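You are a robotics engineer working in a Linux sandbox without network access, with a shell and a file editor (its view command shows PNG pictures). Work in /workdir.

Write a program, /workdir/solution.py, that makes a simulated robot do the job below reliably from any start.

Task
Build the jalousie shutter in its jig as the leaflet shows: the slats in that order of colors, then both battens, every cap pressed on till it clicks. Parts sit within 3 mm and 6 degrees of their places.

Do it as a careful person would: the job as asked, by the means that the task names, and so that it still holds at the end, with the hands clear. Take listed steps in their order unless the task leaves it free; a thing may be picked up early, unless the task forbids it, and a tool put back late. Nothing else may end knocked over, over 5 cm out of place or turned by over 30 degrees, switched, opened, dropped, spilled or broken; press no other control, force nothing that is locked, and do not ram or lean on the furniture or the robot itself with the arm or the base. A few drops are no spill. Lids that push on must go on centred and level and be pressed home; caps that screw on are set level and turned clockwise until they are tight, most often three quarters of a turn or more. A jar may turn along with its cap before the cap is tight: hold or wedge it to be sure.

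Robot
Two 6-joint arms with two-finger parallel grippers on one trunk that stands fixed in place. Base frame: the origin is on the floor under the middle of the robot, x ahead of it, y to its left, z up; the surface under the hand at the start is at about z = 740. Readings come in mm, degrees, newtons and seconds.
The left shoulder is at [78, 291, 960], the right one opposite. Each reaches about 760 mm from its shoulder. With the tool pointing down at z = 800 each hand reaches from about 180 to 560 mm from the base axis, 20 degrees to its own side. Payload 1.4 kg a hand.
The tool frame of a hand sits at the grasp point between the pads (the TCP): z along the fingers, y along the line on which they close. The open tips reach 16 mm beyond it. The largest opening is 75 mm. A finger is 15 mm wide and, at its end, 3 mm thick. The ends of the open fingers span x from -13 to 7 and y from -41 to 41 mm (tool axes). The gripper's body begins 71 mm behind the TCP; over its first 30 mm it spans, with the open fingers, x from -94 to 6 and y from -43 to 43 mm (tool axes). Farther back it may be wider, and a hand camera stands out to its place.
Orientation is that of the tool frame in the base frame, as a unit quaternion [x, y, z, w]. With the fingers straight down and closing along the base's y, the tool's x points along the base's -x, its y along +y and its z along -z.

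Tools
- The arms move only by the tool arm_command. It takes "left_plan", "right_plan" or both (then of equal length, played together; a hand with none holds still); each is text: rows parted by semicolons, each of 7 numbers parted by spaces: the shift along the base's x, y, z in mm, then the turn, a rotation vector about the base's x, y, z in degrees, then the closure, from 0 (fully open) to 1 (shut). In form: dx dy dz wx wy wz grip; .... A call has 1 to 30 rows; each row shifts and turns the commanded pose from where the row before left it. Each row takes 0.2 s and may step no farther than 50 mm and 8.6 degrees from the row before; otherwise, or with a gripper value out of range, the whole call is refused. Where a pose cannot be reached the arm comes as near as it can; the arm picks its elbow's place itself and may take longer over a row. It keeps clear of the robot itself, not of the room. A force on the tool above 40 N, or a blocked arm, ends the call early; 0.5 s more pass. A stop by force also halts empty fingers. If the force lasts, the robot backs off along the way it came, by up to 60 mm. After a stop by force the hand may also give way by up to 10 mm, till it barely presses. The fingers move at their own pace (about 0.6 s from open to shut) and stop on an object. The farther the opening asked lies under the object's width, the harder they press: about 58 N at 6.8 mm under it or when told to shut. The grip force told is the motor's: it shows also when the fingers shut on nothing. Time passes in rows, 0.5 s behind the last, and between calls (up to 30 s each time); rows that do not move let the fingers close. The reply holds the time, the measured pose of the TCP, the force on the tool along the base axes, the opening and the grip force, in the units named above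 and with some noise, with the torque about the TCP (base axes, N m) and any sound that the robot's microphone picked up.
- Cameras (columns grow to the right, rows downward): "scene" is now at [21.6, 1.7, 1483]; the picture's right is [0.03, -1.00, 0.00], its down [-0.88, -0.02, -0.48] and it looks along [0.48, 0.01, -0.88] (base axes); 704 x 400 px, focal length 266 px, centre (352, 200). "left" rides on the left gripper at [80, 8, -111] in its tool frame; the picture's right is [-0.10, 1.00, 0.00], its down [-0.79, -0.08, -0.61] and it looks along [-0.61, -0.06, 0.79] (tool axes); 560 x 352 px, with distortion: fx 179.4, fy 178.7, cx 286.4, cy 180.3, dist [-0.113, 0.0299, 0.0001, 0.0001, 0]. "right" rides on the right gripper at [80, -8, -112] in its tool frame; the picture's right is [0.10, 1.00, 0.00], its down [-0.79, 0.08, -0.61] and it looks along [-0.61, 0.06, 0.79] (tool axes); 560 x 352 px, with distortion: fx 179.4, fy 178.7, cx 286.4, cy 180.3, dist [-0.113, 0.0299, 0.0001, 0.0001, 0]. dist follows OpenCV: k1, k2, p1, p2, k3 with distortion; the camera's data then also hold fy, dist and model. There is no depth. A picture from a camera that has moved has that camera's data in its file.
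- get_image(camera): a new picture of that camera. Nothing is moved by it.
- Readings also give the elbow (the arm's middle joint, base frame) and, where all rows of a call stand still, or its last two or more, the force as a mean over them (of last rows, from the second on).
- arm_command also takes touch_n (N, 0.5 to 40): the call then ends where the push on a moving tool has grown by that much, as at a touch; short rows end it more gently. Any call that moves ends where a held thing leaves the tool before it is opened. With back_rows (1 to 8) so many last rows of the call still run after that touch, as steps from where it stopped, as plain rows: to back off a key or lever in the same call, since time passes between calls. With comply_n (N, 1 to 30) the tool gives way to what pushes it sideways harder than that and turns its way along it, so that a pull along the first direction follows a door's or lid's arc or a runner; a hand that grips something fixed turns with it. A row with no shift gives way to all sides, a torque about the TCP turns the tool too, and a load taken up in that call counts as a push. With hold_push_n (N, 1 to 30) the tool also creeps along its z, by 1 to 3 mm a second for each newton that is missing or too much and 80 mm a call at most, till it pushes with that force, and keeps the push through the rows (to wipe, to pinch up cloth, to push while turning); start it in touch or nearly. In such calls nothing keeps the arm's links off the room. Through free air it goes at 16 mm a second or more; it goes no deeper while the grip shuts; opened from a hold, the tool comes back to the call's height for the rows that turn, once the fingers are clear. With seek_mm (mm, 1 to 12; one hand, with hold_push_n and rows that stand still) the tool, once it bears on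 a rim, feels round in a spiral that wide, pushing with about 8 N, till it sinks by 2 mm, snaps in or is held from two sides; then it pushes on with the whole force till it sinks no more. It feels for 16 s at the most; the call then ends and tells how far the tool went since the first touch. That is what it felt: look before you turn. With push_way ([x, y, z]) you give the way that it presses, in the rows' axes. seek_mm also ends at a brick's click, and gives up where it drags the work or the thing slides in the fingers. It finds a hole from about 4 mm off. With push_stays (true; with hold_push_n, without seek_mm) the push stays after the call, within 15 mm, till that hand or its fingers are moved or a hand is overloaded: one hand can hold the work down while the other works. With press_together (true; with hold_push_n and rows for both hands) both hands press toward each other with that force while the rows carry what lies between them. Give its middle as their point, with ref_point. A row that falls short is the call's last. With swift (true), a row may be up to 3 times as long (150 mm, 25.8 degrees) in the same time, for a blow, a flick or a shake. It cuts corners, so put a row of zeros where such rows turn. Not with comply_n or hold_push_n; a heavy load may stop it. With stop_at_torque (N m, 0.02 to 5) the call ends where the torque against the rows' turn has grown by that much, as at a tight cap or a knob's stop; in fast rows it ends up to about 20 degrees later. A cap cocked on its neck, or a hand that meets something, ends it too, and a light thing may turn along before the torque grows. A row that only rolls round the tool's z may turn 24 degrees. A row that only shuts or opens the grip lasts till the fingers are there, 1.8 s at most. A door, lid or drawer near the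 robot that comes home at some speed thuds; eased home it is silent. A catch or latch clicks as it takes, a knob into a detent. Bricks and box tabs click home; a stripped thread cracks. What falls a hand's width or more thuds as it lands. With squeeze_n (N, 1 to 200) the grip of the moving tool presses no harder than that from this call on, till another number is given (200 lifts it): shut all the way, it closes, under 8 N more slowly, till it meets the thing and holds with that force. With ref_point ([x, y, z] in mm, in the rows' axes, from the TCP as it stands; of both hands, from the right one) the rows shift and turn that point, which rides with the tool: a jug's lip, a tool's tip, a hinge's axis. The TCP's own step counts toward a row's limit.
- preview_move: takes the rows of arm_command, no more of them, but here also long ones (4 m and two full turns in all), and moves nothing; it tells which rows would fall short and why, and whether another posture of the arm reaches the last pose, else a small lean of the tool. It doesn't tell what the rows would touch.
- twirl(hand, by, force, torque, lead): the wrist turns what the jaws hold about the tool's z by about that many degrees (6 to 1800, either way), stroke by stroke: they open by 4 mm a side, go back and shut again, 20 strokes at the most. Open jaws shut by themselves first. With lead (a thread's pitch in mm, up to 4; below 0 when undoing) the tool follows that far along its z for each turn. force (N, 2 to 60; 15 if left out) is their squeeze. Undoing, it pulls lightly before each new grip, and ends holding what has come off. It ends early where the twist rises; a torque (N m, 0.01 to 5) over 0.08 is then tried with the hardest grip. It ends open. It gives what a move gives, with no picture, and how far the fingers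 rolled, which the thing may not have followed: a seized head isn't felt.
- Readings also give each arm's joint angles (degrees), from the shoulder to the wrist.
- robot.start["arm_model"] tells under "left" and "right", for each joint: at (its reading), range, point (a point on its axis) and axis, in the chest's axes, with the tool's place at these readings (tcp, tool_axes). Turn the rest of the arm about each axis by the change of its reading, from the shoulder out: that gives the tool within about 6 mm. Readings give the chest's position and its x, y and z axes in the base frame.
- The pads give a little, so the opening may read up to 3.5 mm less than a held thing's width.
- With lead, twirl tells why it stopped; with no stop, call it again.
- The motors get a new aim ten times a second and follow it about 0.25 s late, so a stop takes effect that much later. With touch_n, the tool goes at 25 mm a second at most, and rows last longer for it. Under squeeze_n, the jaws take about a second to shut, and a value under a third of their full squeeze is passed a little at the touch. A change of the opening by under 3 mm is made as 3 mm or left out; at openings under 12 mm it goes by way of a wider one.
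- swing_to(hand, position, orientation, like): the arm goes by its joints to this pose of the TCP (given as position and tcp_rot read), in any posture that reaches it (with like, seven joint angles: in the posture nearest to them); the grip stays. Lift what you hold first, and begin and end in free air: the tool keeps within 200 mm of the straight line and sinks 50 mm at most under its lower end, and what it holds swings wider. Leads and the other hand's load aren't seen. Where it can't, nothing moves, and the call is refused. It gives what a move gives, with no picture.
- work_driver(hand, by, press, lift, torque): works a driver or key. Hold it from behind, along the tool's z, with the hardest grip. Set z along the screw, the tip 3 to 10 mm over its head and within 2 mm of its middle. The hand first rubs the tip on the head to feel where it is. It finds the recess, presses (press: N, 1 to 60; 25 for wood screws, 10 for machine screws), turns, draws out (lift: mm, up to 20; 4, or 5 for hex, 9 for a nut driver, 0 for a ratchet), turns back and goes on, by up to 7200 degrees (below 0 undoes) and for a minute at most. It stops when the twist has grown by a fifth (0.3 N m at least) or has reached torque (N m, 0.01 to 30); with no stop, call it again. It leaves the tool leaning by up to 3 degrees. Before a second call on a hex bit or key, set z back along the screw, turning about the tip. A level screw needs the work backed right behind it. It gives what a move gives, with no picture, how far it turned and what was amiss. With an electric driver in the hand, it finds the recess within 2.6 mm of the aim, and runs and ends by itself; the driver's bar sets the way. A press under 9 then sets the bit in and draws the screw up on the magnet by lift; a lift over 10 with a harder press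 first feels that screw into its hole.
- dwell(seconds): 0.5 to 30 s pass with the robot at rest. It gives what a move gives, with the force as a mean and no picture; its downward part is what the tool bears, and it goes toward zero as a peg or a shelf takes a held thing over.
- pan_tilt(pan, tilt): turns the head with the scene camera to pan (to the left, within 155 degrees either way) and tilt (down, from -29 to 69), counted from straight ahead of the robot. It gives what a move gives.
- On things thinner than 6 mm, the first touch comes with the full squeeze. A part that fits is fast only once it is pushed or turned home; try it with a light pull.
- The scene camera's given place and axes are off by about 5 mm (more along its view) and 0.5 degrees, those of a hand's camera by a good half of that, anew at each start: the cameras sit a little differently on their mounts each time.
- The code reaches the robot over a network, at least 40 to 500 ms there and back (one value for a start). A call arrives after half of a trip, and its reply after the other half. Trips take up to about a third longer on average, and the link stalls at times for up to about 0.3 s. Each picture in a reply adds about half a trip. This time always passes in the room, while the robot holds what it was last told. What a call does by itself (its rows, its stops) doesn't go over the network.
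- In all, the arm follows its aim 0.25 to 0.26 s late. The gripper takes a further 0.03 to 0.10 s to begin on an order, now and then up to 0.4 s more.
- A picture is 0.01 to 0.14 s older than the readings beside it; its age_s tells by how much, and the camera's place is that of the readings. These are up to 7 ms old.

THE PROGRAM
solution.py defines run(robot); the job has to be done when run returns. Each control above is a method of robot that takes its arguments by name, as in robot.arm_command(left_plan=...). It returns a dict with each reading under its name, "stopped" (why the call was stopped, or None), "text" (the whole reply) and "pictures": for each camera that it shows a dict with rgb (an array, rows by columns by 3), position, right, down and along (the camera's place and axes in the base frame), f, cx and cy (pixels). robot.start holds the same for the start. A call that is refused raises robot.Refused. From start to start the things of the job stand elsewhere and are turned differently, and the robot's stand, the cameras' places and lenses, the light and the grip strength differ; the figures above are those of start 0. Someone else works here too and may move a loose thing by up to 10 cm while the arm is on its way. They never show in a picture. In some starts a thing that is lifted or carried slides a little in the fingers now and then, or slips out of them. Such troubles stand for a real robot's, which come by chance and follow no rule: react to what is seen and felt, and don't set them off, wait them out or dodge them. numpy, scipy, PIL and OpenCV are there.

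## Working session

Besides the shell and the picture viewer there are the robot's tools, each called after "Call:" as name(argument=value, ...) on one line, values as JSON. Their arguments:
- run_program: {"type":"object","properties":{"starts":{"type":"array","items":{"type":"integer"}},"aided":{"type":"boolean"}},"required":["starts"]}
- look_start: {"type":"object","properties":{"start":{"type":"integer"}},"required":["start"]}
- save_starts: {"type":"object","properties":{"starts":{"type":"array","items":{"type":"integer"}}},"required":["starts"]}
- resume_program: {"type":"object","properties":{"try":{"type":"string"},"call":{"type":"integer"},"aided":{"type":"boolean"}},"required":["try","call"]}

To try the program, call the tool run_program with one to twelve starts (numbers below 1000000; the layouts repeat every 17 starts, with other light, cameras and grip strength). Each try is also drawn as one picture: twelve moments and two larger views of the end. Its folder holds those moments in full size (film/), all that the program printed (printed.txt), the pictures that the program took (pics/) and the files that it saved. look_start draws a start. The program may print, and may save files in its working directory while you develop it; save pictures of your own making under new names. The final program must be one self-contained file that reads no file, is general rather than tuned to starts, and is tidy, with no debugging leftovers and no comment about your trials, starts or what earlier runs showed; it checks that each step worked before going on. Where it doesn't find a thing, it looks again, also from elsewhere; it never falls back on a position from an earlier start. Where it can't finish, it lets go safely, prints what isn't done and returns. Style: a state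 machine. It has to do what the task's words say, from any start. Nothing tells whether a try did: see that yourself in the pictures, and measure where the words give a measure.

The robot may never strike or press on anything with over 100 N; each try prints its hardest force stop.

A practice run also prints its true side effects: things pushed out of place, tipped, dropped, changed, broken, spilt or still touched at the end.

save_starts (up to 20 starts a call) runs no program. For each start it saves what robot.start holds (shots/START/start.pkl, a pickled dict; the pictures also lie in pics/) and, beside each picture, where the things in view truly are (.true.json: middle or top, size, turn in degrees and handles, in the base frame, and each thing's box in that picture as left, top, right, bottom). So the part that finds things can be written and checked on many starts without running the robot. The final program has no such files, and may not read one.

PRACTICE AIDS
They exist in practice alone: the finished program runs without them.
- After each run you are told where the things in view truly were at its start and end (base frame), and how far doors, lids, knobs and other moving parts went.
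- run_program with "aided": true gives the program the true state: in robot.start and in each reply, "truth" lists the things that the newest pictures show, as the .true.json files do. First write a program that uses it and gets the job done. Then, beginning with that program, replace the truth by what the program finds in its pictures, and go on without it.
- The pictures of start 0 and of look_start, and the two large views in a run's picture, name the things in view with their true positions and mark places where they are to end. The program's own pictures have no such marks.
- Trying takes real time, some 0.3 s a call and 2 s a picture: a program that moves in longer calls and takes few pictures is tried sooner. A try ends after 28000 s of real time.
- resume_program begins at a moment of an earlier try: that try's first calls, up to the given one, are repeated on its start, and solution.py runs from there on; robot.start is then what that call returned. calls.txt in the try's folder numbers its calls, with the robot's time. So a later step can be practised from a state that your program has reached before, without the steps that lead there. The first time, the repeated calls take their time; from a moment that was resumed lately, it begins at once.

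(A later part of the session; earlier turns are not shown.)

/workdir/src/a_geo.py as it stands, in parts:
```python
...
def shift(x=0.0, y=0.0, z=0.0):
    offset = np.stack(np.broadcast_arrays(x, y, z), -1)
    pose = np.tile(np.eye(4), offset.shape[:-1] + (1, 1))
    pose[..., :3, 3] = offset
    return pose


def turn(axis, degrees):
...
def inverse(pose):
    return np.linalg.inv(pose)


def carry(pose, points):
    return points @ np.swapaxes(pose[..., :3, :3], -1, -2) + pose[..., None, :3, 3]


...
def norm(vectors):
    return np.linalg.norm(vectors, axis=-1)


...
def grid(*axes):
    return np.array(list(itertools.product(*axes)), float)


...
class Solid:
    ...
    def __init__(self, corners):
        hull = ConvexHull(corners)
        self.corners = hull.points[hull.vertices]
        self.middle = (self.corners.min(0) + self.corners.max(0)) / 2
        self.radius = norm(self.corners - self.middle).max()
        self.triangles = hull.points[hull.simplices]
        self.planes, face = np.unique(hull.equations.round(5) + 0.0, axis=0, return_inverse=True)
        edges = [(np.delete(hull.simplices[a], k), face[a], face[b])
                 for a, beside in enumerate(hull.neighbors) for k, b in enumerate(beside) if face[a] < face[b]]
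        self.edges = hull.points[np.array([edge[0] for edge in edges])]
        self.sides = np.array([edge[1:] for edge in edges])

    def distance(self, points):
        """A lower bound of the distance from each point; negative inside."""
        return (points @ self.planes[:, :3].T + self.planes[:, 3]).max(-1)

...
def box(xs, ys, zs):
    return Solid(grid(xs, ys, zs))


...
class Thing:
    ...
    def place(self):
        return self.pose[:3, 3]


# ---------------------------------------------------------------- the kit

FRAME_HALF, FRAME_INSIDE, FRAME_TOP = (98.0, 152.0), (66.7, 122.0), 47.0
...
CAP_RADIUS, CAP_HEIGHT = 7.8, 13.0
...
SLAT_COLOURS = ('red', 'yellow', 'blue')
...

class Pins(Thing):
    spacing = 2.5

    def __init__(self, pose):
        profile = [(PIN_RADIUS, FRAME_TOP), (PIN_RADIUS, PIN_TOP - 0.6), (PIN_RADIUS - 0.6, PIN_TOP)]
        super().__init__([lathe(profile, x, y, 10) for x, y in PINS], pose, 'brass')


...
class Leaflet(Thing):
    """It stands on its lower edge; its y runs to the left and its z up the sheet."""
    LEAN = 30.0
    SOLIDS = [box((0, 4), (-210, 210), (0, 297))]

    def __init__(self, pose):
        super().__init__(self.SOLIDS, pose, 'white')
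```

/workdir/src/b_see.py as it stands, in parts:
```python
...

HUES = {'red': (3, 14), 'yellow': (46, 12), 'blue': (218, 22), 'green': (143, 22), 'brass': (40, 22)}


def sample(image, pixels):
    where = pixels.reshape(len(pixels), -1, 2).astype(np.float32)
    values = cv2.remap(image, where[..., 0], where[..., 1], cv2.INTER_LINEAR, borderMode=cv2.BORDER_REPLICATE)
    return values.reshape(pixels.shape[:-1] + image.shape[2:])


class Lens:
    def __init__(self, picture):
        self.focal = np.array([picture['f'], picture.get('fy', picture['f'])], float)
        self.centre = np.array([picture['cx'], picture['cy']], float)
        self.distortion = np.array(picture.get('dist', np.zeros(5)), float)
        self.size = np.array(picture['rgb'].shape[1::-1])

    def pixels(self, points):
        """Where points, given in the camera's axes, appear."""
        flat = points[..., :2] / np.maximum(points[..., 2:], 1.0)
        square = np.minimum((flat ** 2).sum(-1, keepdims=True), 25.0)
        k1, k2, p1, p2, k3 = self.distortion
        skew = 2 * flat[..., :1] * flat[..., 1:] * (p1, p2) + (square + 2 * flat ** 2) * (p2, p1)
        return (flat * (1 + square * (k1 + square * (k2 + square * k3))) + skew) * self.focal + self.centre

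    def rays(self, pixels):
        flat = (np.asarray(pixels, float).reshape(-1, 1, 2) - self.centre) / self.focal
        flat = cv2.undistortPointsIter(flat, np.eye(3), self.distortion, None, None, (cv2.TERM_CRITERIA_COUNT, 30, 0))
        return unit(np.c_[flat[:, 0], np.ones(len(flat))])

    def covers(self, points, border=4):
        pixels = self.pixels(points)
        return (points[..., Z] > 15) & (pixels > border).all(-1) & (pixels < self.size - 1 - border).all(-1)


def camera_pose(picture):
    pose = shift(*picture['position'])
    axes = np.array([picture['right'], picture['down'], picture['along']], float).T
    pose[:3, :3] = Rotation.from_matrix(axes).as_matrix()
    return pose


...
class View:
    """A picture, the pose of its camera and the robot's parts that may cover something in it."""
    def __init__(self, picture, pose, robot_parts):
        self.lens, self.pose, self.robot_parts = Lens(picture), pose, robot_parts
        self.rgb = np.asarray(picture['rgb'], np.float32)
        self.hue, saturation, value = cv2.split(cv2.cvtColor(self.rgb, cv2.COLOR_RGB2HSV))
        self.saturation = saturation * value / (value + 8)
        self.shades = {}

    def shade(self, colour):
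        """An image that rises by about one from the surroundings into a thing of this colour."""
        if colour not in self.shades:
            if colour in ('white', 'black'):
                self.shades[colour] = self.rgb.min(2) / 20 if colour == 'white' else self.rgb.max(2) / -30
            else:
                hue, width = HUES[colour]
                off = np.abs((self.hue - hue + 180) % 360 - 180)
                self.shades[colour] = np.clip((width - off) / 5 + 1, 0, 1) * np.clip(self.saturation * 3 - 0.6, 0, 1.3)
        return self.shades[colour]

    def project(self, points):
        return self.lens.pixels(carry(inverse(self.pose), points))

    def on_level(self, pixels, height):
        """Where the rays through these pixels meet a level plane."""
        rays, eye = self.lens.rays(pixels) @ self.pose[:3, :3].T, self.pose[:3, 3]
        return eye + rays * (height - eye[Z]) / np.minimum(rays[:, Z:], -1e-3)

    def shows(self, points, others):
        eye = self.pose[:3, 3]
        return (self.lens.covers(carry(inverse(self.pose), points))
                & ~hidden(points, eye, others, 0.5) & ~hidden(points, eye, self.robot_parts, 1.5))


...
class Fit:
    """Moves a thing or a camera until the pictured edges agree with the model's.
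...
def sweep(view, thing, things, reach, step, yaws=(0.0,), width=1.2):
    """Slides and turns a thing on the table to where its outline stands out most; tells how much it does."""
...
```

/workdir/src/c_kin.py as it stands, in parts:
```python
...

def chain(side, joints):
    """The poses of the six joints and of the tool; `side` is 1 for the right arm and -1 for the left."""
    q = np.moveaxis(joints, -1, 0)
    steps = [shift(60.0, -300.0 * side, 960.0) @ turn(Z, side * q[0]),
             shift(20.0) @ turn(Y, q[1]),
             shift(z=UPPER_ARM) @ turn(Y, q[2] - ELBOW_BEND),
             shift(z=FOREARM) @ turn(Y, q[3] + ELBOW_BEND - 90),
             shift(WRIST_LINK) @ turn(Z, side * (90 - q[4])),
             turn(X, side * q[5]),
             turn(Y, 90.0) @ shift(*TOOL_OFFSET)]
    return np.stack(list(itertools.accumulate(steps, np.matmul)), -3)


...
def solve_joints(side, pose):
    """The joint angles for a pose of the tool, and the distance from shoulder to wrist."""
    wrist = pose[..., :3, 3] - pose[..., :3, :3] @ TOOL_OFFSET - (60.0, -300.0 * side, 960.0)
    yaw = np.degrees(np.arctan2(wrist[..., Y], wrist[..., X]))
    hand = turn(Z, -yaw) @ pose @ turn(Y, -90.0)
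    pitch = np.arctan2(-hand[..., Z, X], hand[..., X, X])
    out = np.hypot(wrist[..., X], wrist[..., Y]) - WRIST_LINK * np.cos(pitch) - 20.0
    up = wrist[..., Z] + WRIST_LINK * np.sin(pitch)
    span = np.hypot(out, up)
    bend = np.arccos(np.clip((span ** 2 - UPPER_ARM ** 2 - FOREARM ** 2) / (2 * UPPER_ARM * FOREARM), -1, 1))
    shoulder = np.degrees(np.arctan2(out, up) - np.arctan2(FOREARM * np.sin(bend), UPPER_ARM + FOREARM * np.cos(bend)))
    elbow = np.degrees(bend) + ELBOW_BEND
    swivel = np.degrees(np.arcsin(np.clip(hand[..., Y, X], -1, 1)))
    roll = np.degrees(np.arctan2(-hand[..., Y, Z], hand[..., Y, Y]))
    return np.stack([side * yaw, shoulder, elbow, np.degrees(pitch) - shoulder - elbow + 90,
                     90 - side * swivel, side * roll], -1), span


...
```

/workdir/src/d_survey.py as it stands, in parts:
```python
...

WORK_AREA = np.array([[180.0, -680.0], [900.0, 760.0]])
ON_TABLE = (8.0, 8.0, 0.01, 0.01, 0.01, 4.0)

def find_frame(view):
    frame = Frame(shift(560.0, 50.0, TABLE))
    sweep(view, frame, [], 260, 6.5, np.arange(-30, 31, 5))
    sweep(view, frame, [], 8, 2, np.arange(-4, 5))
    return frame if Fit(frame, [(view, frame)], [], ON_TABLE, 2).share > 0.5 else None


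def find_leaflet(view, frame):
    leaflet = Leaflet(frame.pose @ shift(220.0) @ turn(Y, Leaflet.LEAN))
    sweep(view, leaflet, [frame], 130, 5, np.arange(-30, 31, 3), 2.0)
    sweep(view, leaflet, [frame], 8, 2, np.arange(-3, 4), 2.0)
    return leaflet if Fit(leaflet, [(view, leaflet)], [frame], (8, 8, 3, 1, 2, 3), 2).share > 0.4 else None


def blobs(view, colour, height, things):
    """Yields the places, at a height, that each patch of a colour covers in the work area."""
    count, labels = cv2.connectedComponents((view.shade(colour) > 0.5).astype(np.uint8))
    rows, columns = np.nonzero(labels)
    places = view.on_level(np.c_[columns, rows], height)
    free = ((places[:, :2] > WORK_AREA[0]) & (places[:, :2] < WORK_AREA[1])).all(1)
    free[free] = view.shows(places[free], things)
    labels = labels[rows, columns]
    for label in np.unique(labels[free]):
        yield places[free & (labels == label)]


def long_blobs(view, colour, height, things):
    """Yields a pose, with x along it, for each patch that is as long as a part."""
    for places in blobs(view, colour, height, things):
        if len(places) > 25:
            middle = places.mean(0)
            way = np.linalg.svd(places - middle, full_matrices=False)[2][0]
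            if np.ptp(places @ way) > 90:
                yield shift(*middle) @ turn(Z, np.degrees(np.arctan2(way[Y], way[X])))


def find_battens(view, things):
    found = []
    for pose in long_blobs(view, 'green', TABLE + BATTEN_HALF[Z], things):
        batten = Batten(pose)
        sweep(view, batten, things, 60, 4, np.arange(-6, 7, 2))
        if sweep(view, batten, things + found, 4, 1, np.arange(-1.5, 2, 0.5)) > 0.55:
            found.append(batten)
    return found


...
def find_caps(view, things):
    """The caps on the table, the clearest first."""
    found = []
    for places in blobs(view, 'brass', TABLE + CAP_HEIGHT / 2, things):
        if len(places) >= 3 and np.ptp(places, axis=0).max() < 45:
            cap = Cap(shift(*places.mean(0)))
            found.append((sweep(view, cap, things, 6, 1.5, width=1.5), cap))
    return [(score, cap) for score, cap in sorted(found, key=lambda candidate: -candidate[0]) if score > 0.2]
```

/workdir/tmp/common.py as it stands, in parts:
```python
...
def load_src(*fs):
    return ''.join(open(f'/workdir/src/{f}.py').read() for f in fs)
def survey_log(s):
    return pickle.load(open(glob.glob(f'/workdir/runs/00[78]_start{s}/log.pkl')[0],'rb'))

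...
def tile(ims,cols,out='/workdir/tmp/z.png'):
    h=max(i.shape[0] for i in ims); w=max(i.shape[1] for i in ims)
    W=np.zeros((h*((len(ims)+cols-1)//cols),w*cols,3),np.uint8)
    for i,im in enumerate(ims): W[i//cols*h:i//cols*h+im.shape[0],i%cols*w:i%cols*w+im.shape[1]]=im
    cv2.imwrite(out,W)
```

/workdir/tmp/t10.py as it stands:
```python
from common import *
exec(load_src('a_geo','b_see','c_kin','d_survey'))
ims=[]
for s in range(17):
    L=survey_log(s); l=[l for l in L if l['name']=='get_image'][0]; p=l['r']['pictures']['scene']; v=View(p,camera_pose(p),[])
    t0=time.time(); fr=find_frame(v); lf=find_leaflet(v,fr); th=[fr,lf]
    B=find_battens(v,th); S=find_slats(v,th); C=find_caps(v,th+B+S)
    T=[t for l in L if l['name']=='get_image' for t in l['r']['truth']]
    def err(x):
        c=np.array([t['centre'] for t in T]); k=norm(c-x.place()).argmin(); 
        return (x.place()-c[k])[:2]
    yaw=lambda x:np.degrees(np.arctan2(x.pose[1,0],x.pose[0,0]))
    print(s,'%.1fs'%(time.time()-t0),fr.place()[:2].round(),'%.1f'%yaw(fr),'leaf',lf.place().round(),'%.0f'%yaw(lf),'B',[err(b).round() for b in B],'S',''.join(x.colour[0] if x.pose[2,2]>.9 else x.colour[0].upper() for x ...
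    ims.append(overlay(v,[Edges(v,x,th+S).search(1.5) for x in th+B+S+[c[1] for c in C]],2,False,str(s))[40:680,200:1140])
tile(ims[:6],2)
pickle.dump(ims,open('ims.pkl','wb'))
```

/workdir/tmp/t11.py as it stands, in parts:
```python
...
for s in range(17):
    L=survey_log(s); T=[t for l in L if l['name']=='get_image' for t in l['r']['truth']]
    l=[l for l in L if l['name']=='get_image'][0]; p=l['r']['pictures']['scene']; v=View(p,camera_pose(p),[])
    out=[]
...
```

```bash
cd /workdir && python3 - <<'EOF'
s=open('src/b_see.py').read()
s=s.replace("""HUES = {'red': (3, 14), 'yellow': (46, 12), 'blue': (218, 22), 'green': (143, 22), 'brass': (40, 22)}
""","""# Hue, its tolerance, and the saturation from which a colour counts in full.
HUES = {'red': (3, 12, 0.5), 'yellow': (48, 10, 0.55), 'blue': (218, 22, 0.35), 'green': (143, 20, 0.35),
        'brass': (42, 22, 0.45)}
""")
s=s.replace("""        self.rgb = np.asarray(picture['rgb'], np.float32)
""","""        self.rgb = white_balanced(np.asarray(picture['rgb'], np.float32))
""")
s=s.replace("""                hue, width = HUES[colour]
                off = np.abs((self.hue - hue + 180) % 360 - 180)
                self.shades[colour] = np.clip((width - off) / 5 + 1, 0, 1) * np.clip(self.saturation * 3 - 0.6, 0, 1.3)
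""","""                hue, tolerance, full = HUES[colour]
                off = np.abs((self.hue - hue + 180) % 360 - 180)
                self.shades[colour] = (np.clip((tolerance - off) / 5 + 1, 0, 1)
                                       * np.clip(self.saturation / full * 1.6 - 0.6, 0, 1.3))
""")
s=s.replace('''class Lens:''','''def white_balanced(rgb):
    pixels = rgb[::4, ::4].reshape(-1, 3) + 1
    greys = pixels[(pixels.min(1) > 0.75 * pixels.max(1)) & (pixels.min(1) > 50)]
    return rgb / np.median(greys / greys.mean(1, keepdims=True), 0) if len(greys) > 200 else rgb


class Lens:''')
open('src/b_see.py','w').write(s)
s=open('src/a_geo.py').read()
s=s.replace('''class Pins(Thing):''','''class Jig(Thing):
    def __init__(self, pose):
        corners = [box((x * 72, x * 122), (y * 126, y * 176), (0, 12)) for x, y in grid((1, -1), (1, -1))]
        super().__init__(corners, pose)


class Pins(Thing):''')
s=s.replace("""    LEAN = 30.0
""","""    LEAN, RAISED = 30.0, 13.0
""")
open('src/a_geo.py','w').write(s)
s=open('src/d_survey.py').read()
s=s.replace("frame.pose @ shift(220.0) @","frame.pose @ shift(220.0, 0.0, Leaflet.RAISED) @")
s=s.replace('''def find_leaflet(''','''def steady(view, frame, things):
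    """Corrects the place of the head's camera by what it sees of the frame."""
    Fit(view, [(view, frame)], things, (4, 4, 8, 0.4, 0.4, 0.4), 2.5)


def find_leaflet(''')
open('src/d_survey.py','w').write(s)
s=open('tmp/t10.py').read()
s=s.replace("lf=find_leaflet(v,fr); th=[fr,lf]","steady(v,fr,[]); lf=find_leaflet(v,fr); th=[fr,lf,Jig(fr.pose)]").replace("x in th+B+S+[c","x in th[:2]+B+S+[c").replace('ims[:6]','[ims[i] for i in (6,7,9,11,12,14)]')
open('tmp/t10.py','w').write(s)
EOF
cd tmp && python3 t10.py
```

```text
0 2.9s [549.  72.] 0.4 leaf [685. 121. 751.] 2 B [array([ 7., -8.]), array([ 5., -8.])] S ybrrby 9.0 C ['0.94', '0.93', '0.91', '0.88', '0.73', '0.70']
1 2.9s [542. 188.] -0.2 leaf [695. 285. 752.] 0 B [array([-6.,  9.]), array([-4.,  9.])] S yybrrby 75.0 C ['0.99', '0.98', '0.97', '0.96', '0.92', '0.90']
2 2.9s [539.  83.] -0.5 leaf [701.  98. 753.] 11 B [array([-10.,   3.]), array([-10.,   3.])] S ybrrby 6.0 C ['0.95', '0.91', '0.86', '0.86', '0.84', '0.77']
3 2.7s [597. 148.] 0.4 leaf [819.  29. 756.] 8 B [array([ 3., 19.]), array([ 4., 18.])] S ybrrby 21.0 C ['0.97', '0.96', '0.95', '0.95', '0.89', '0.81', '0.79', '0.42', '0.41', '0.40']
4 2.6s [605. 132.] 0.2 leaf [758. 251. 754.] 4 B [array([12.,  1.]), array([14.,  0.])] S ybrrby 10.0 C ['0.99', '0.91', '0.87', '0.85', '0.82', '0.82', '0.53', '0.31', '0.22']
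5 2.9s [593.  24.] -0.4 leaf [756.  15. 755.] -4 B [array([-2., -6.]), array([-2., -6.])] S ybrrby 5.0 C ['0.97', '0.96', '0.95', '0.94', '0.87', '0.78', '0.47', '0.35', '0.22']
6 3.2s [550. -13.] -0.1 leaf [774.  51. 755.] 3 B [array([4., 9.]), array([4., 9.])] S ybrrby 12.0 C ['0.93', '0.91', '0.89', '0.85', '0.81']
7 3.3s [605. -69.] 0.7 leaf [775.  15. 754.] 9 B [array([14.,  0.]), array([14.,  0.])] S ybrrby 12.0 C ['0.97', '0.93', '0.91', '0.90', '0.83', '0.48', '0.39', '0.30', '0.30', '0.29']
8 2.8s [552.  86.] 0.2 leaf [737. 178. 754.] -13 B [array([8., 7.]), array([7., 7.])] S ybrrby 11.0 C ['0.96', '0.95', '0.93', '0.93', '0.92', '0.84', '0.78']
9 3.1s [641. -16.] -0.5 leaf [810.  89. 755.] -14 B [array([-4.,  5.]), array([-2.,  5.])] S ybrrby 8.0 C ['0.93', '0.93', '0.90', '0.88', '0.80', '0.76', '0.76', '0.60', '0.39', '0.26', '0.21']
10 2.8s [550.  81.] -0.1 leaf [770. 140. 754.] -1 B [array([2., 1.]), array([4., 0.])] S ybrrby 10.0 C ['0.98', '0.97', '0.94', '0.92', '0.79', '0.79']
11 2.8s [544. 187.] -0.2 leaf [683. 302. 753.] -6 B [array([-3.,  8.]), array([-3.,  8.])] S yyybrrby 76.0 C ['0.98', '0.96', '0.94', '0.94', '0.89', '0.88', '0.84', '0.28']
12 2.9s [547.  34.] 0.5 leaf [786. -45. 754.] -1 B [array([2., 5.]), array([5., 3.])] S ybrrby 6.0 C ['0.91', '0.90', '0.87', '0.83', '0.80', '0.74', '0.73', '0.60']
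13 2.9s [553.  93.] 0.1 leaf [719. 129. 754.] 9 B [array([ 7., 13.]), array([ 8., 13.])] S ybrrby 18.0 C ['0.98', '0.95', '0.90', '0.88', '0.88', '0.83', '0.80']
14 3.2s [548.  69.] -0.4 leaf [704. 114. 753.] 14 B [array([  3., -12.]), array([  2., -11.])] S ybrrby 13.0 C ['0.96', '0.93', '0.89', '0.88', '0.77', '0.73']
15 3.0s [600.  32.] -0.3 leaf [828. -28. 755.] -1 B [array([4., 2.]), array([4., 2.])] S ybrrby 11.0 C ['0.94', '0.92', '0.90', '0.87', '0.49', '0.36', '0.33', '0.32']
16 2.8s [589.  25.] -0.2 leaf [755.  50. 755.] 0 B [array([-3., -6.]), array([-5., -5.])] S ybrrby 4.0 C ['1.00', '0.97', '0.96', '0.92', '0.88', '0.88', '0.75', '0.75', '0.49', '0.43', '0.42', '0.39', '0.27', '0.24']
```

View /workdir/tmp/z.png

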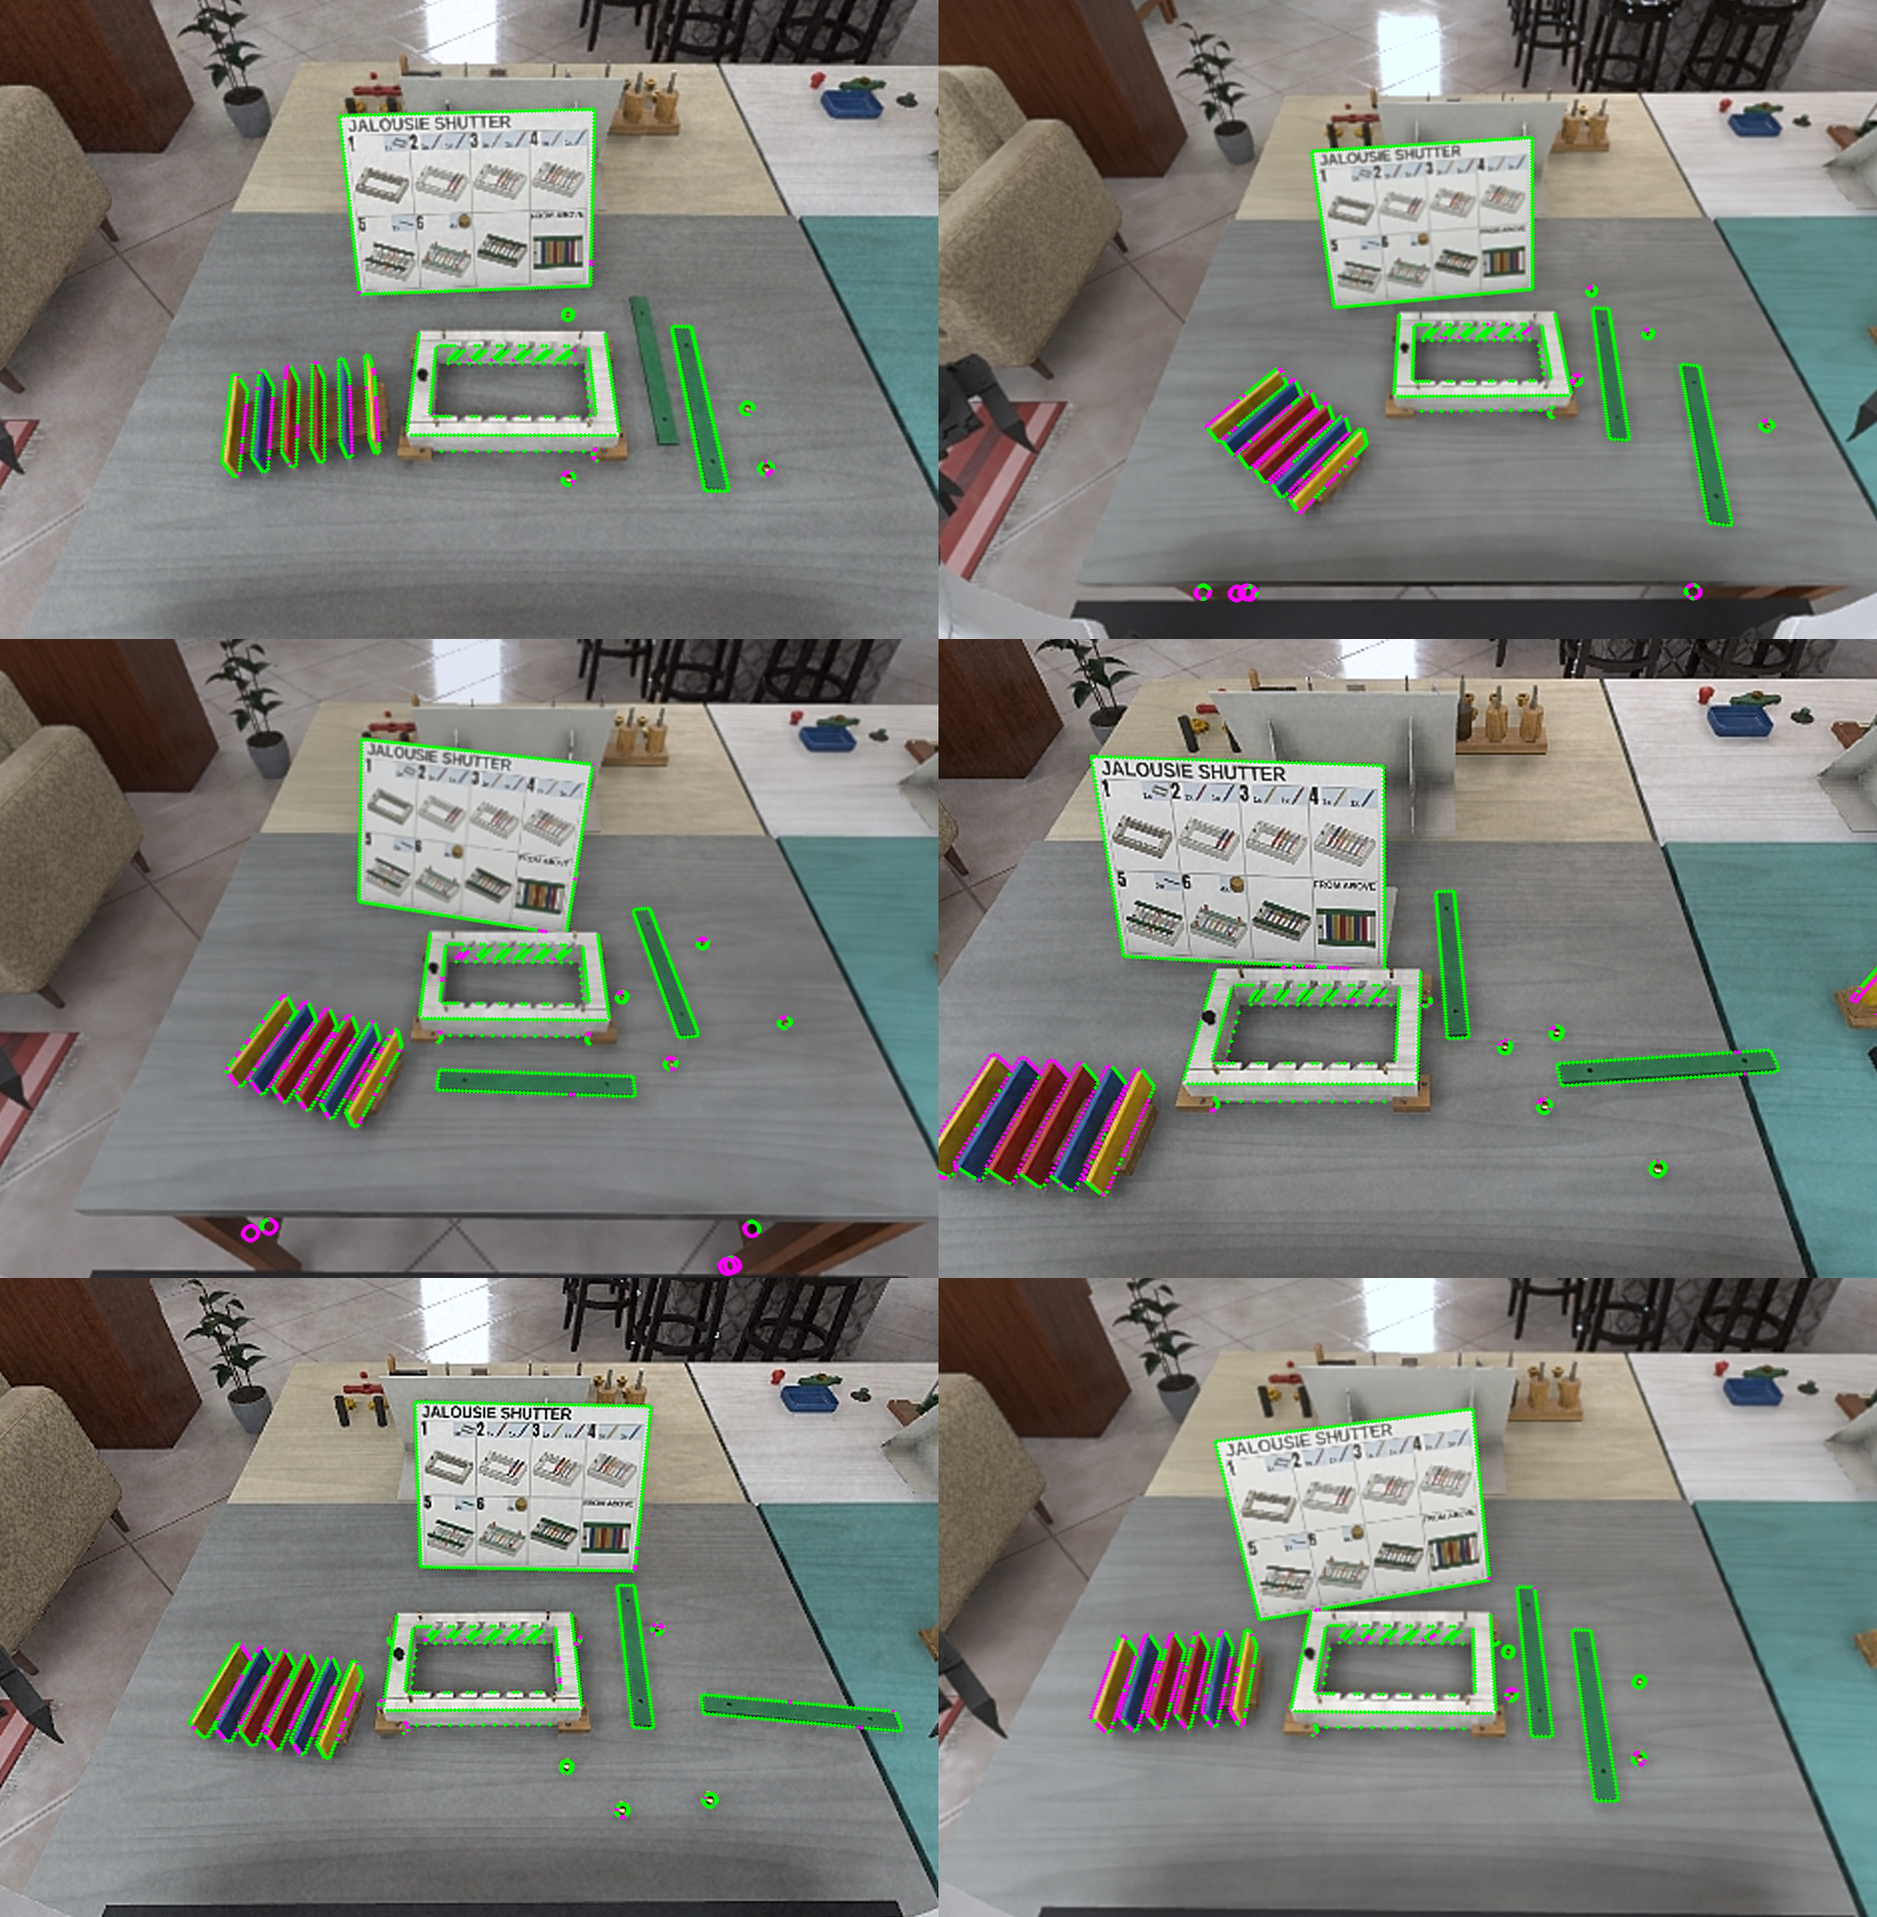

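```bash
cd /workdir && python3 - <<'EOF'
s=open('src/d_survey.py').read()
s=s.replace("WORK_AREA = np.array([[180.0, -680.0], [900.0, 760.0]])\n","NEAREST, FARTHEST = 200.0, 790.0\n")
s=s.replace("free = ((places[:, :2] > WORK_AREA[0]) & (places[:, :2] < WORK_AREA[1])).all(1)","free = (places[:, X] > NEAREST) & (np.abs(places[:, Y]) < 780) & (places[:, X] < 950)")
s=s.replace('''    for label in np.unique(labels[free]):
        yield places[free & (labels == label)]
''','''    for label in np.unique(labels[free]):
        patch = places[free & (labels == label)]
        if min(norm(patch.mean(0) - shoulder(side))[..., None][0] for side in (1, -1)) < FARTHEST + 30:
            yield patch
''').replace("min(norm(patch.mean(0) - shoulder(side))[..., None][0] for side in (1, -1)) < FARTHEST + 30","min(norm((patch.mean(0) - shoulder(side))[:2]) for side in (1, -1)) < FARTHEST")
s=s.replace('''            if np.ptp(places @ way) > 90:
                yield shift(*middle) @ turn(Z, np.degrees(np.arctan2(way[Y], way[X])))
''','''            ends = np.percentile((places - middle) @ way, (1, 99))
            if ends[1] - ends[0] > 90:
                yield shift(*middle + way * ends.mean()) @ turn(Z, np.degrees(np.arctan2(way[Y], way[X])))
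''')
s=s.replace("sweep(view, batten, things, 60, 4, np.arange(-6, 7, 2))","sweep(view, batten, things, 21, 3, np.arange(-6, 7, 2))")
s=s.replace('''            found.append((sweep(view, cap, things, 6, 1.5, width=1.5), cap))
    return [(score, cap) for score, cap in sorted(found, key=lambda candidate: -candidate[0]) if score > 0.2]
''','''            score = sweep(view, cap, things, 6, 1.5, width=1.5)
            if score > 0.55 and distance(cap.place(), things) > CAP_RADIUS - 2:
                found.append((score, cap))
    return [(score, cap) for score, cap in sorted(found, key=lambda candidate: -candidate[0])]


def read_order(view, leaflet):
    """How strongly the leaflet's view from above shows each colour in each groove, counted from the right."""
    spots = carry(leaflet.pose, grid((0,), np.arange(-208.0, -100.0), np.arange(36.0, 60.0, 2))).reshape(108, -1, 3)
    if not view.shows(spots.reshape(-1, 3), []).all():
        return 0.0
    shades = np.stack([sample(view.shade(colour), view.project(spots)).mean(1) for colour in SLAT_COLOURS], 1)
    return shades, sample(view.rgb, view.project(carry(leaflet.pose, grid((0,), np.arange(-215.0, -95.0), np.arange(0.0, 100.0))).reshape(120, -1, 3)))
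''')
open('src/d_survey.py','w').write(s)
s=open('src/c_kin.py').read()
s=s.replace('''def chain(side, joints):''','''def shoulder(side):
    return np.array([60.0, -300.0 * side, 960.0])


def chain(side, joints):''').replace("shift(60.0, -300.0 * side, 960.0) @","shift(*shoulder(side)) @").replace("- (60.0, -300.0 * side, 960.0)","- shoulder(side)")
open('src/c_kin.py','w').write(s)
s=open('src/a_geo.py').read()
s=s.replace('''# ---------------------------------------------------------------- the kit
''','''def distance(points, things, far=60.0):
    """About how far each point is from the nearest thing, up to `far`."""
    flat = np.reshape(points, (-1, 3))
    result = np.full(len(flat), far)
    for thing in things:
        local = carry(inverse(thing.pose), flat)
        for solid in thing.solids:
            near = np.flatnonzero((np.abs(local - solid.middle) < solid.extent + far).all(1))
            result[near] = np.minimum(result[near], solid.distance(local[near]))
    return result.reshape(np.shape(points)[:-1])


# ---------------------------------------------------------------- the kit
''').replace("        self.radius = norm(self.corners - self.middle).max()\n","        self.extent = self.corners.max(0) - self.middle\n")
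open('src/a_geo.py','w').write(s)
s=open('tmp/t10.py').read()
s=s.replace("tile([ims","tile(R,6)\n#").replace("ims=[]","ims=[];R=[]").replace("    T=[t","    sh,im=read_order(v,lf); im=np.clip(im.transpose(1,0,2)[::-1,::-1,::-1],0,255).astype(np.uint8); bar=np.zeros((12,120,3),np.uint8); bar[:,5:113]=np.clip(sh[::-1]@[[0,0,200],[0,200,200],[200,0,0]],0,255); R.append(cv2.resize(np.vstack([im,bar]),None,fx=2,fy=2))\n    T=[t")
open('tmp/t10.py','w').write(s)
EOF
cd tmp && python3 t10.py
```

```text
0 3.0s [549.  72.] 0.4 leaf [685. 121. 751.] 2 B [array([ 7., -8.]), array([ 5., -8.])] S ybrrby 8.0 C ['0.94', '0.93', '0.91', '0.88']
1 3.2s [542. 188.] -0.2 leaf [695. 285. 752.] 0 B [array([-5.,  9.]), array([-5.,  9.])] S yyyybrrby 98.0 C ['0.99', '0.98', '0.97', '0.96', '0.93']
2 3.0s [539.  83.] -0.5 leaf [701.  98. 753.] 11 B [array([-10.,   3.]), array([-11.,   4.])] S ybrrby 6.0 C ['0.95', '0.91', '0.86', '0.84']
3 3.0s [597. 148.] 0.4 leaf [819.  29. 756.] 8 B [array([ 3., 19.]), array([ 4., 18.])] S yyybrrby 98.0 C ['0.96', '0.95', '0.95', '0.89', '0.82']
4 2.6s [605. 132.] 0.2 leaf [758. 251. 754.] 4 B [array([11.,  1.]), array([13.,  1.])] S yyybrrby 117.0 C ['0.99', '0.94', '0.87', '0.82', '0.82']
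5 2.8s [593.  24.] -0.4 leaf [756.  15. 755.] -4 B [array([-2., -7.]), array([-3., -6.])] S ybrrby 5.0 C ['0.97', '0.96', '0.95', '0.94']
6 3.0s [550. -13.] -0.1 leaf [774.  51. 755.] 3 B [array([3., 8.]), array([4., 8.])] S ybrrby 12.0 C ['0.93', '0.91', '0.89', '0.85']
7 2.9s [605. -69.] 0.7 leaf [775.  15. 754.] 9 B [array([14.,  1.]), array([14., -0.])] S ybrrby 11.0 C ['0.97', '0.93', '0.91', '0.90']
8 3.2s [552.  86.] 0.2 leaf [737. 178. 754.] -13 B [array([8., 7.]), array([7., 7.])] S yyybrrby 75.0 C ['0.96', '0.95', '0.93', '0.92']
9 3.4s [641. -16.] -0.5 leaf [810.  89. 755.] -14 B [array([-4.,  4.]), array([-2.,  5.])] S ybrrby 7.0 C ['0.93', '0.93', '0.90', '0.88', '0.76', '0.60']
10 3.0s [550.  81.] -0.1 leaf [770. 140. 754.] -1 B [array([ 3., -0.]), array([4., 1.])] S ybrrby 12.0 C ['0.98', '0.97', '0.94', '0.92', '0.74']
11 3.1s [544. 187.] -0.2 leaf [683. 302. 753.] -6 B [array([-2.,  8.]), array([-3.,  8.])] S yyybrrby 57.0 C ['0.98', '0.96', '0.94', '0.94', '0.84']
12 3.2s [547.  34.] 0.5 leaf [786. -45. 754.] -1 B [array([3., 5.]), array([6., 3.])] S ybrrby 7.0 C ['0.91', '0.87', '0.83', '0.73', '0.60']
13 3.4s [553.  93.] 0.1 leaf [719. 129. 754.] 9 B [array([ 7., 13.]), array([ 9., 13.])] S yyybrrby 75.0 C ['0.98', '0.95', '0.90', '0.88', '0.80']
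14 3.0s [548.  69.] -0.4 leaf [704. 114. 753.] 14 B [array([  3., -12.]), array([  1., -12.])] S ybrrby 13.0 C ['0.96', '0.93', '0.89', '0.88']
15 3.2s [600.  32.] -0.3 leaf [828. -28. 755.] -1 B [array([4., 2.]), array([4., 2.])] S ybrrby 10.0 C ['0.94', '0.92', '0.90', '0.87']
16 2.9s [589.  25.] -0.2 leaf [755.  50. 755.] 0 B [array([-4., -5.]), array([-6., -5.])] S ybrrby 4.0 C ['0.97', '0.96', '0.88', '0.88']
```

View /workdir/tmp/z.png

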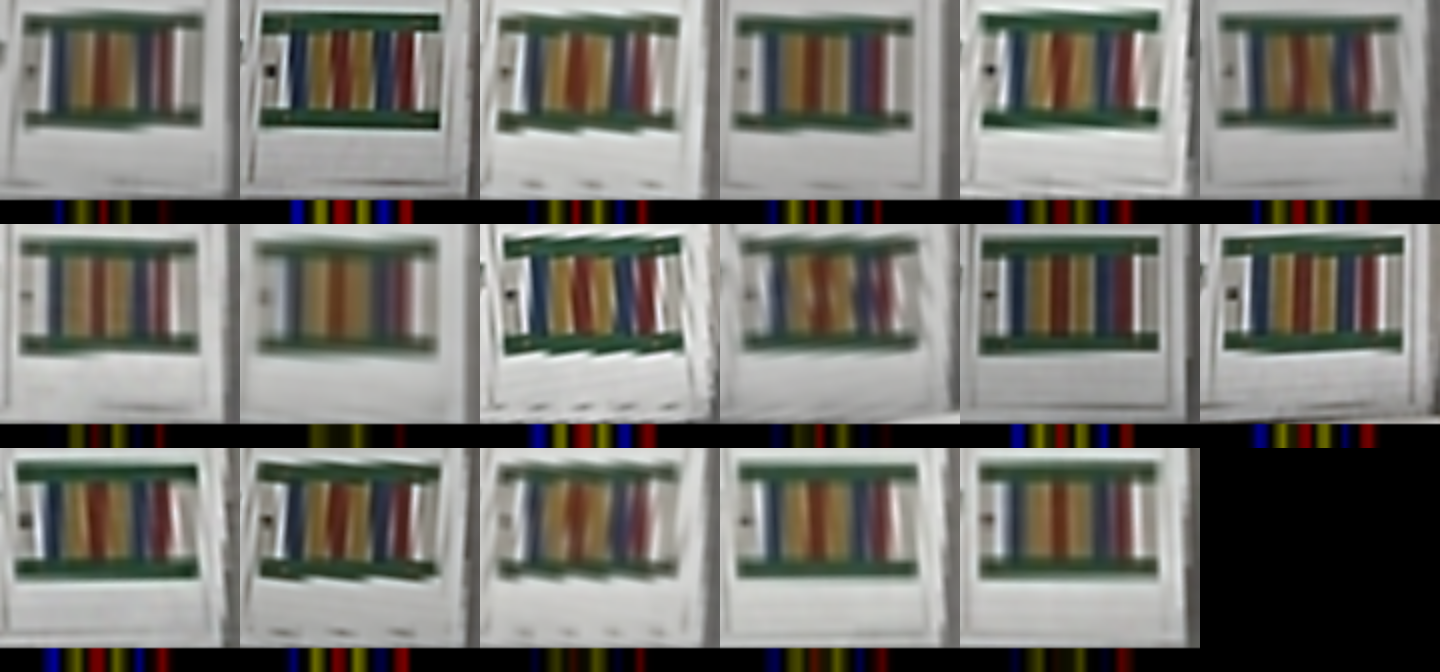

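```bash
cd /workdir && python3 - <<'EOF'
s=open('src/d_survey.py').read()
a=s.index('def blobs('); b=s.index('def long_blobs')
s=s[:a]+'''def blobs(view, colour, height, things):
    """Yields the places, at a height, that each patch of a colour covers on the grey table."""
    _, labels = cv2.connectedComponents((view.shade(colour) > 0.5).astype(np.uint8))
    rows, columns = np.nonzero(labels)
    places = view.on_level(np.c_[columns, rows], height)
    free = (places[:, X] > NEAREST) & (np.minimum(*[norm(places - shoulder(side)) for side in (1, -1)]) < FARTHEST)
    free[free] = view.shows(places[free], things)
    grey = view.saturation < 0.18
    foreign = ~grey & (sum(view.shade(name) for name in HUES) < 0.05)
    for label in np.unique(labels[rows, columns][free]):
        around = cv2.dilate((labels == label).astype(np.uint8), np.ones((11, 11), np.uint8)) > 0
        if grey[around].sum() > 0.6 * foreign[around].sum():
            yield places[free & (labels[rows, columns] == label)]


'''+s[b:]
s=s.replace("NEAREST, FARTHEST = 200.0, 790.0","NEAREST, FARTHEST = 200.0, 930.0")
s=s[:s.index('def read_order')]+'''def read_order(view, leaflet):
    """How much the leaflet's view from above speaks for each colour in each groove, counted from the right."""
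    spots = carry(leaflet.pose, grid((0,), np.arange(-208.0, -98.0), np.arange(54.0, 72.0, 2)))
    if not view.shows(spots, []).all():
        return np.zeros((len(GROOVES), len(SLAT_COLOURS)))
    profile = sample(view.rgb, view.project(spots).reshape(110, -1, 2)).mean(1)
    band = np.ones(round(len(GROOVES) * STRIPE))
    first = np.convolve(profile.min(1), band, 'valid').argmin()
    red, green, blue = profile[np.round(first + STRIPE * (np.arange(len(GROOVES)) + 0.5)).astype(int)].T
    return np.c_[red - 1.7 * green + 0.7 * blue, 0.9 * (green - blue), 1.2 * (blue - red) + 15]
'''
s=s.replace("ON_TABLE =","STRIPE = 10.7\nON_TABLE =")
open('src/d_survey.py','w').write(s)
s=open('tmp/t10.py').read()
a=s.index("    sh,im=read"); b=s.index("    T=[t")
s=s[:a]+"    sh=read_order(v,lf); print('   ',''.join('ryb'[k] for k in sh.argmax(1)),(np.sort(sh,1)[:,2]-np.sort(sh,1)[:,1]).round())\n"+s[b:]
s=s.replace("tile(R,6)\n#","tile([ims").replace("(6,7,9,11,12,14)","(1,3,4,9,11,12)")
open('tmp/t10.py','w').write(s)
EOF
cd tmp && python3 t10.py
```

```text
    rbyryb [21. 17. 30. 12. 35. 36.]
0 3.4s [549.  72.] 0.4 leaf [685. 121. 751.] 2 B [array([ 7., -8.]), array([ 5., -8.])] S yyybrrby 97.0 C ['0.98', '0.94', '0.93', '0.91', '0.88']
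    rbyryb [43. 50. 50. 37. 52. 49.]
1 3.2s [542. 188.] -0.2 leaf [695. 285. 752.] 0 B [array([-5.,  9.]), array([-5.,  9.])] S yyybrrby 96.0 C ['0.99', '0.98', '0.97', '0.96', '0.95', '0.93']
    rbyryb [37. 27. 44. 27. 52. 36.]
2 3.1s [539.  83.] -0.5 leaf [701.  98. 753.] 11 B [array([-10.,   3.]), array([-11.,   4.])] S yyybrrby 112.0 C ['0.95', '0.91', '0.86', '0.84']
    rbyryb [40. 28. 42. 15. 39. 39.]
3 3.2s [597. 148.] 0.4 leaf [819.  29. 756.] 8 B [array([ 3., 19.]), array([ 4., 18.])] S yyyybrrby 161.0 C ['0.96', '0.95', '0.95', '0.89']
    rbyryb [40. 42. 49. 27. 47. 53.]
4 3.1s [605. 132.] 0.2 leaf [758. 251. 754.] 4 B [array([11.,  1.]), array([13.,  1.])] S yyybrrby 136.0 C ['0.99', '0.94', '0.87', '0.82', '0.82']
    rbyryb [31. 32. 41. 22. 36. 37.]
5 3.3s [593.  24.] -0.4 leaf [756.  15. 755.] -4 B [array([-2., -7.]), array([-3., -6.])] S yyybrrby 434.0 C ['0.97', '0.96', '0.95', '0.94']
    rbyryb [28. 21. 36. 10. 32. 31.]
6 3.4s [550. -13.] -0.1 leaf [774.  51. 755.] 3 B [array([3., 8.]), array([4., 8.])] S yyybrrby 557.0 C ['0.93', '0.91', '0.89', '0.85']
    rbyyyb [31. 12. 37.  7. 41. 23.]
7 3.4s [605. -69.] 0.7 leaf [775.  15. 754.] 9 B [array([14.,  1.]), array([14., -0.])] S ybrrby 11.0 C ['0.97', '0.93', '0.91', '0.90']
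    rbyryb [47. 50. 53. 40. 56. 60.]
8 3.0s [552.  86.] 0.2 leaf [737. 178. 754.] -13 B [array([8., 7.]), array([7., 7.])] S yyybrrby 126.0 C ['0.96', '0.95', '0.95', '0.93', '0.92']
    rbyryb [36. 23. 38. 10. 30. 37.]
9 3.6s [641. -16.] -0.5 leaf [810.  89. 755.] -14 B [array([-4.,  4.]), array([-2.,  5.])] S ybrrby 7.0 C ['1.00', '0.93', '0.93', '0.90', '0.88', '0.76', '0.60']
    rbyryb [40. 38. 47. 24. 43. 45.]
10 3.3s [550.  81.] -0.1 leaf [770. 140. 754.] -1 B [array([ 3., -0.]), array([4., 1.])] S yyybrrby 119.0 C ['0.98', '0.97', '0.94', '0.92', '0.74']
    rbyryb [40. 42. 47. 35. 53. 50.]
11 3.3s [544. 187.] -0.2 leaf [683. 302. 753.] -6 B [array([-2.,  8.]), array([-3.,  8.])] S yybrrby 78.0 C ['0.98', '0.98', '0.96', '0.94', '0.94', '0.84']
    rbyryb [43. 40. 44. 23. 50. 49.]
12 3.4s [547.  34.] 0.5 leaf [786. -45. 754.] -1 B [array([3., 5.]), array([6., 3.])] S yyybrrby 118.0 C ['0.91', '0.87', '0.83', '0.73', '0.62', '0.60', '0.58']
    rbyryb [32. 35. 46. 28. 49. 38.]
13 3.4s [553.  93.] 0.1 leaf [719. 129. 754.] 9 B [array([ 7., 13.]), array([ 9., 13.])] S yyybrrby 87.0 C ['0.98', '0.95', '0.90', '0.88', '0.80']
    rbyryb [39. 25. 46. 14. 41. 25.]
14 2.9s [548.  69.] -0.4 leaf [704. 114. 753.] 14 B [array([  3., -12.]), array([  1., -12.])] S yyybrrby 124.0 C ['0.96', '0.95', '0.93', '0.89', '0.88']
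    rbyryb [38. 34. 49. 13. 45. 43.]
15 3.2s [600.  32.] -0.3 leaf [828. -28. 755.] -1 B [array([4., 2.]), array([4., 2.])] S yyybrrby 630.0 C ['0.94', '0.92', '0.90', '0.87']
    rbyryb [39. 21. 38. 11. 38. 36.]
16 3.0s [589.  25.] -0.2 leaf [755.  50. 755.] 0 B [array([-4., -5.]), array([-6., -5.])] S yyybrrby 452.0 C ['0.97', '0.96', '0.88', '0.88']
```

```bash
cd /workdir && cat > tmp/t12.py <<'EOF'
from common import *
exec(load_src('a_geo','b_see','c_kin','d_survey'))
ims=[]
for s in (0,1,3,4,6,7,9,12):
    L=survey_log(s); l=[l for l in L if l['name']=='get_image'][0]; p=l['r']['pictures']['scene']; v=View(p,camera_pose(p),[])
    fr=find_frame(v); steady(v,fr,[])
    g=grid(np.arange(600,-500,-4.),np.arange(900,-1000,-4.),(0,)); im=sample(v.rgb,v.project(carry(fr.pose,g)).reshape(275,475,2))
    im=np.ascontiguousarray(np.clip(im[...,::-1],0,255).astype(np.uint8)); f=lambda x,y:(int((900-y)/4),int((600-x)/4))
    cv2.rectangle(im,f(400,660),f(-340,-660),(0,0,255)); cv2.putText(im,str(s),(5,20),0,.7,(0,255,255)); ims.append(im)
tile(ims,4)
EOF
cd tmp && python3 t12.py
```

```text
(no output)
```

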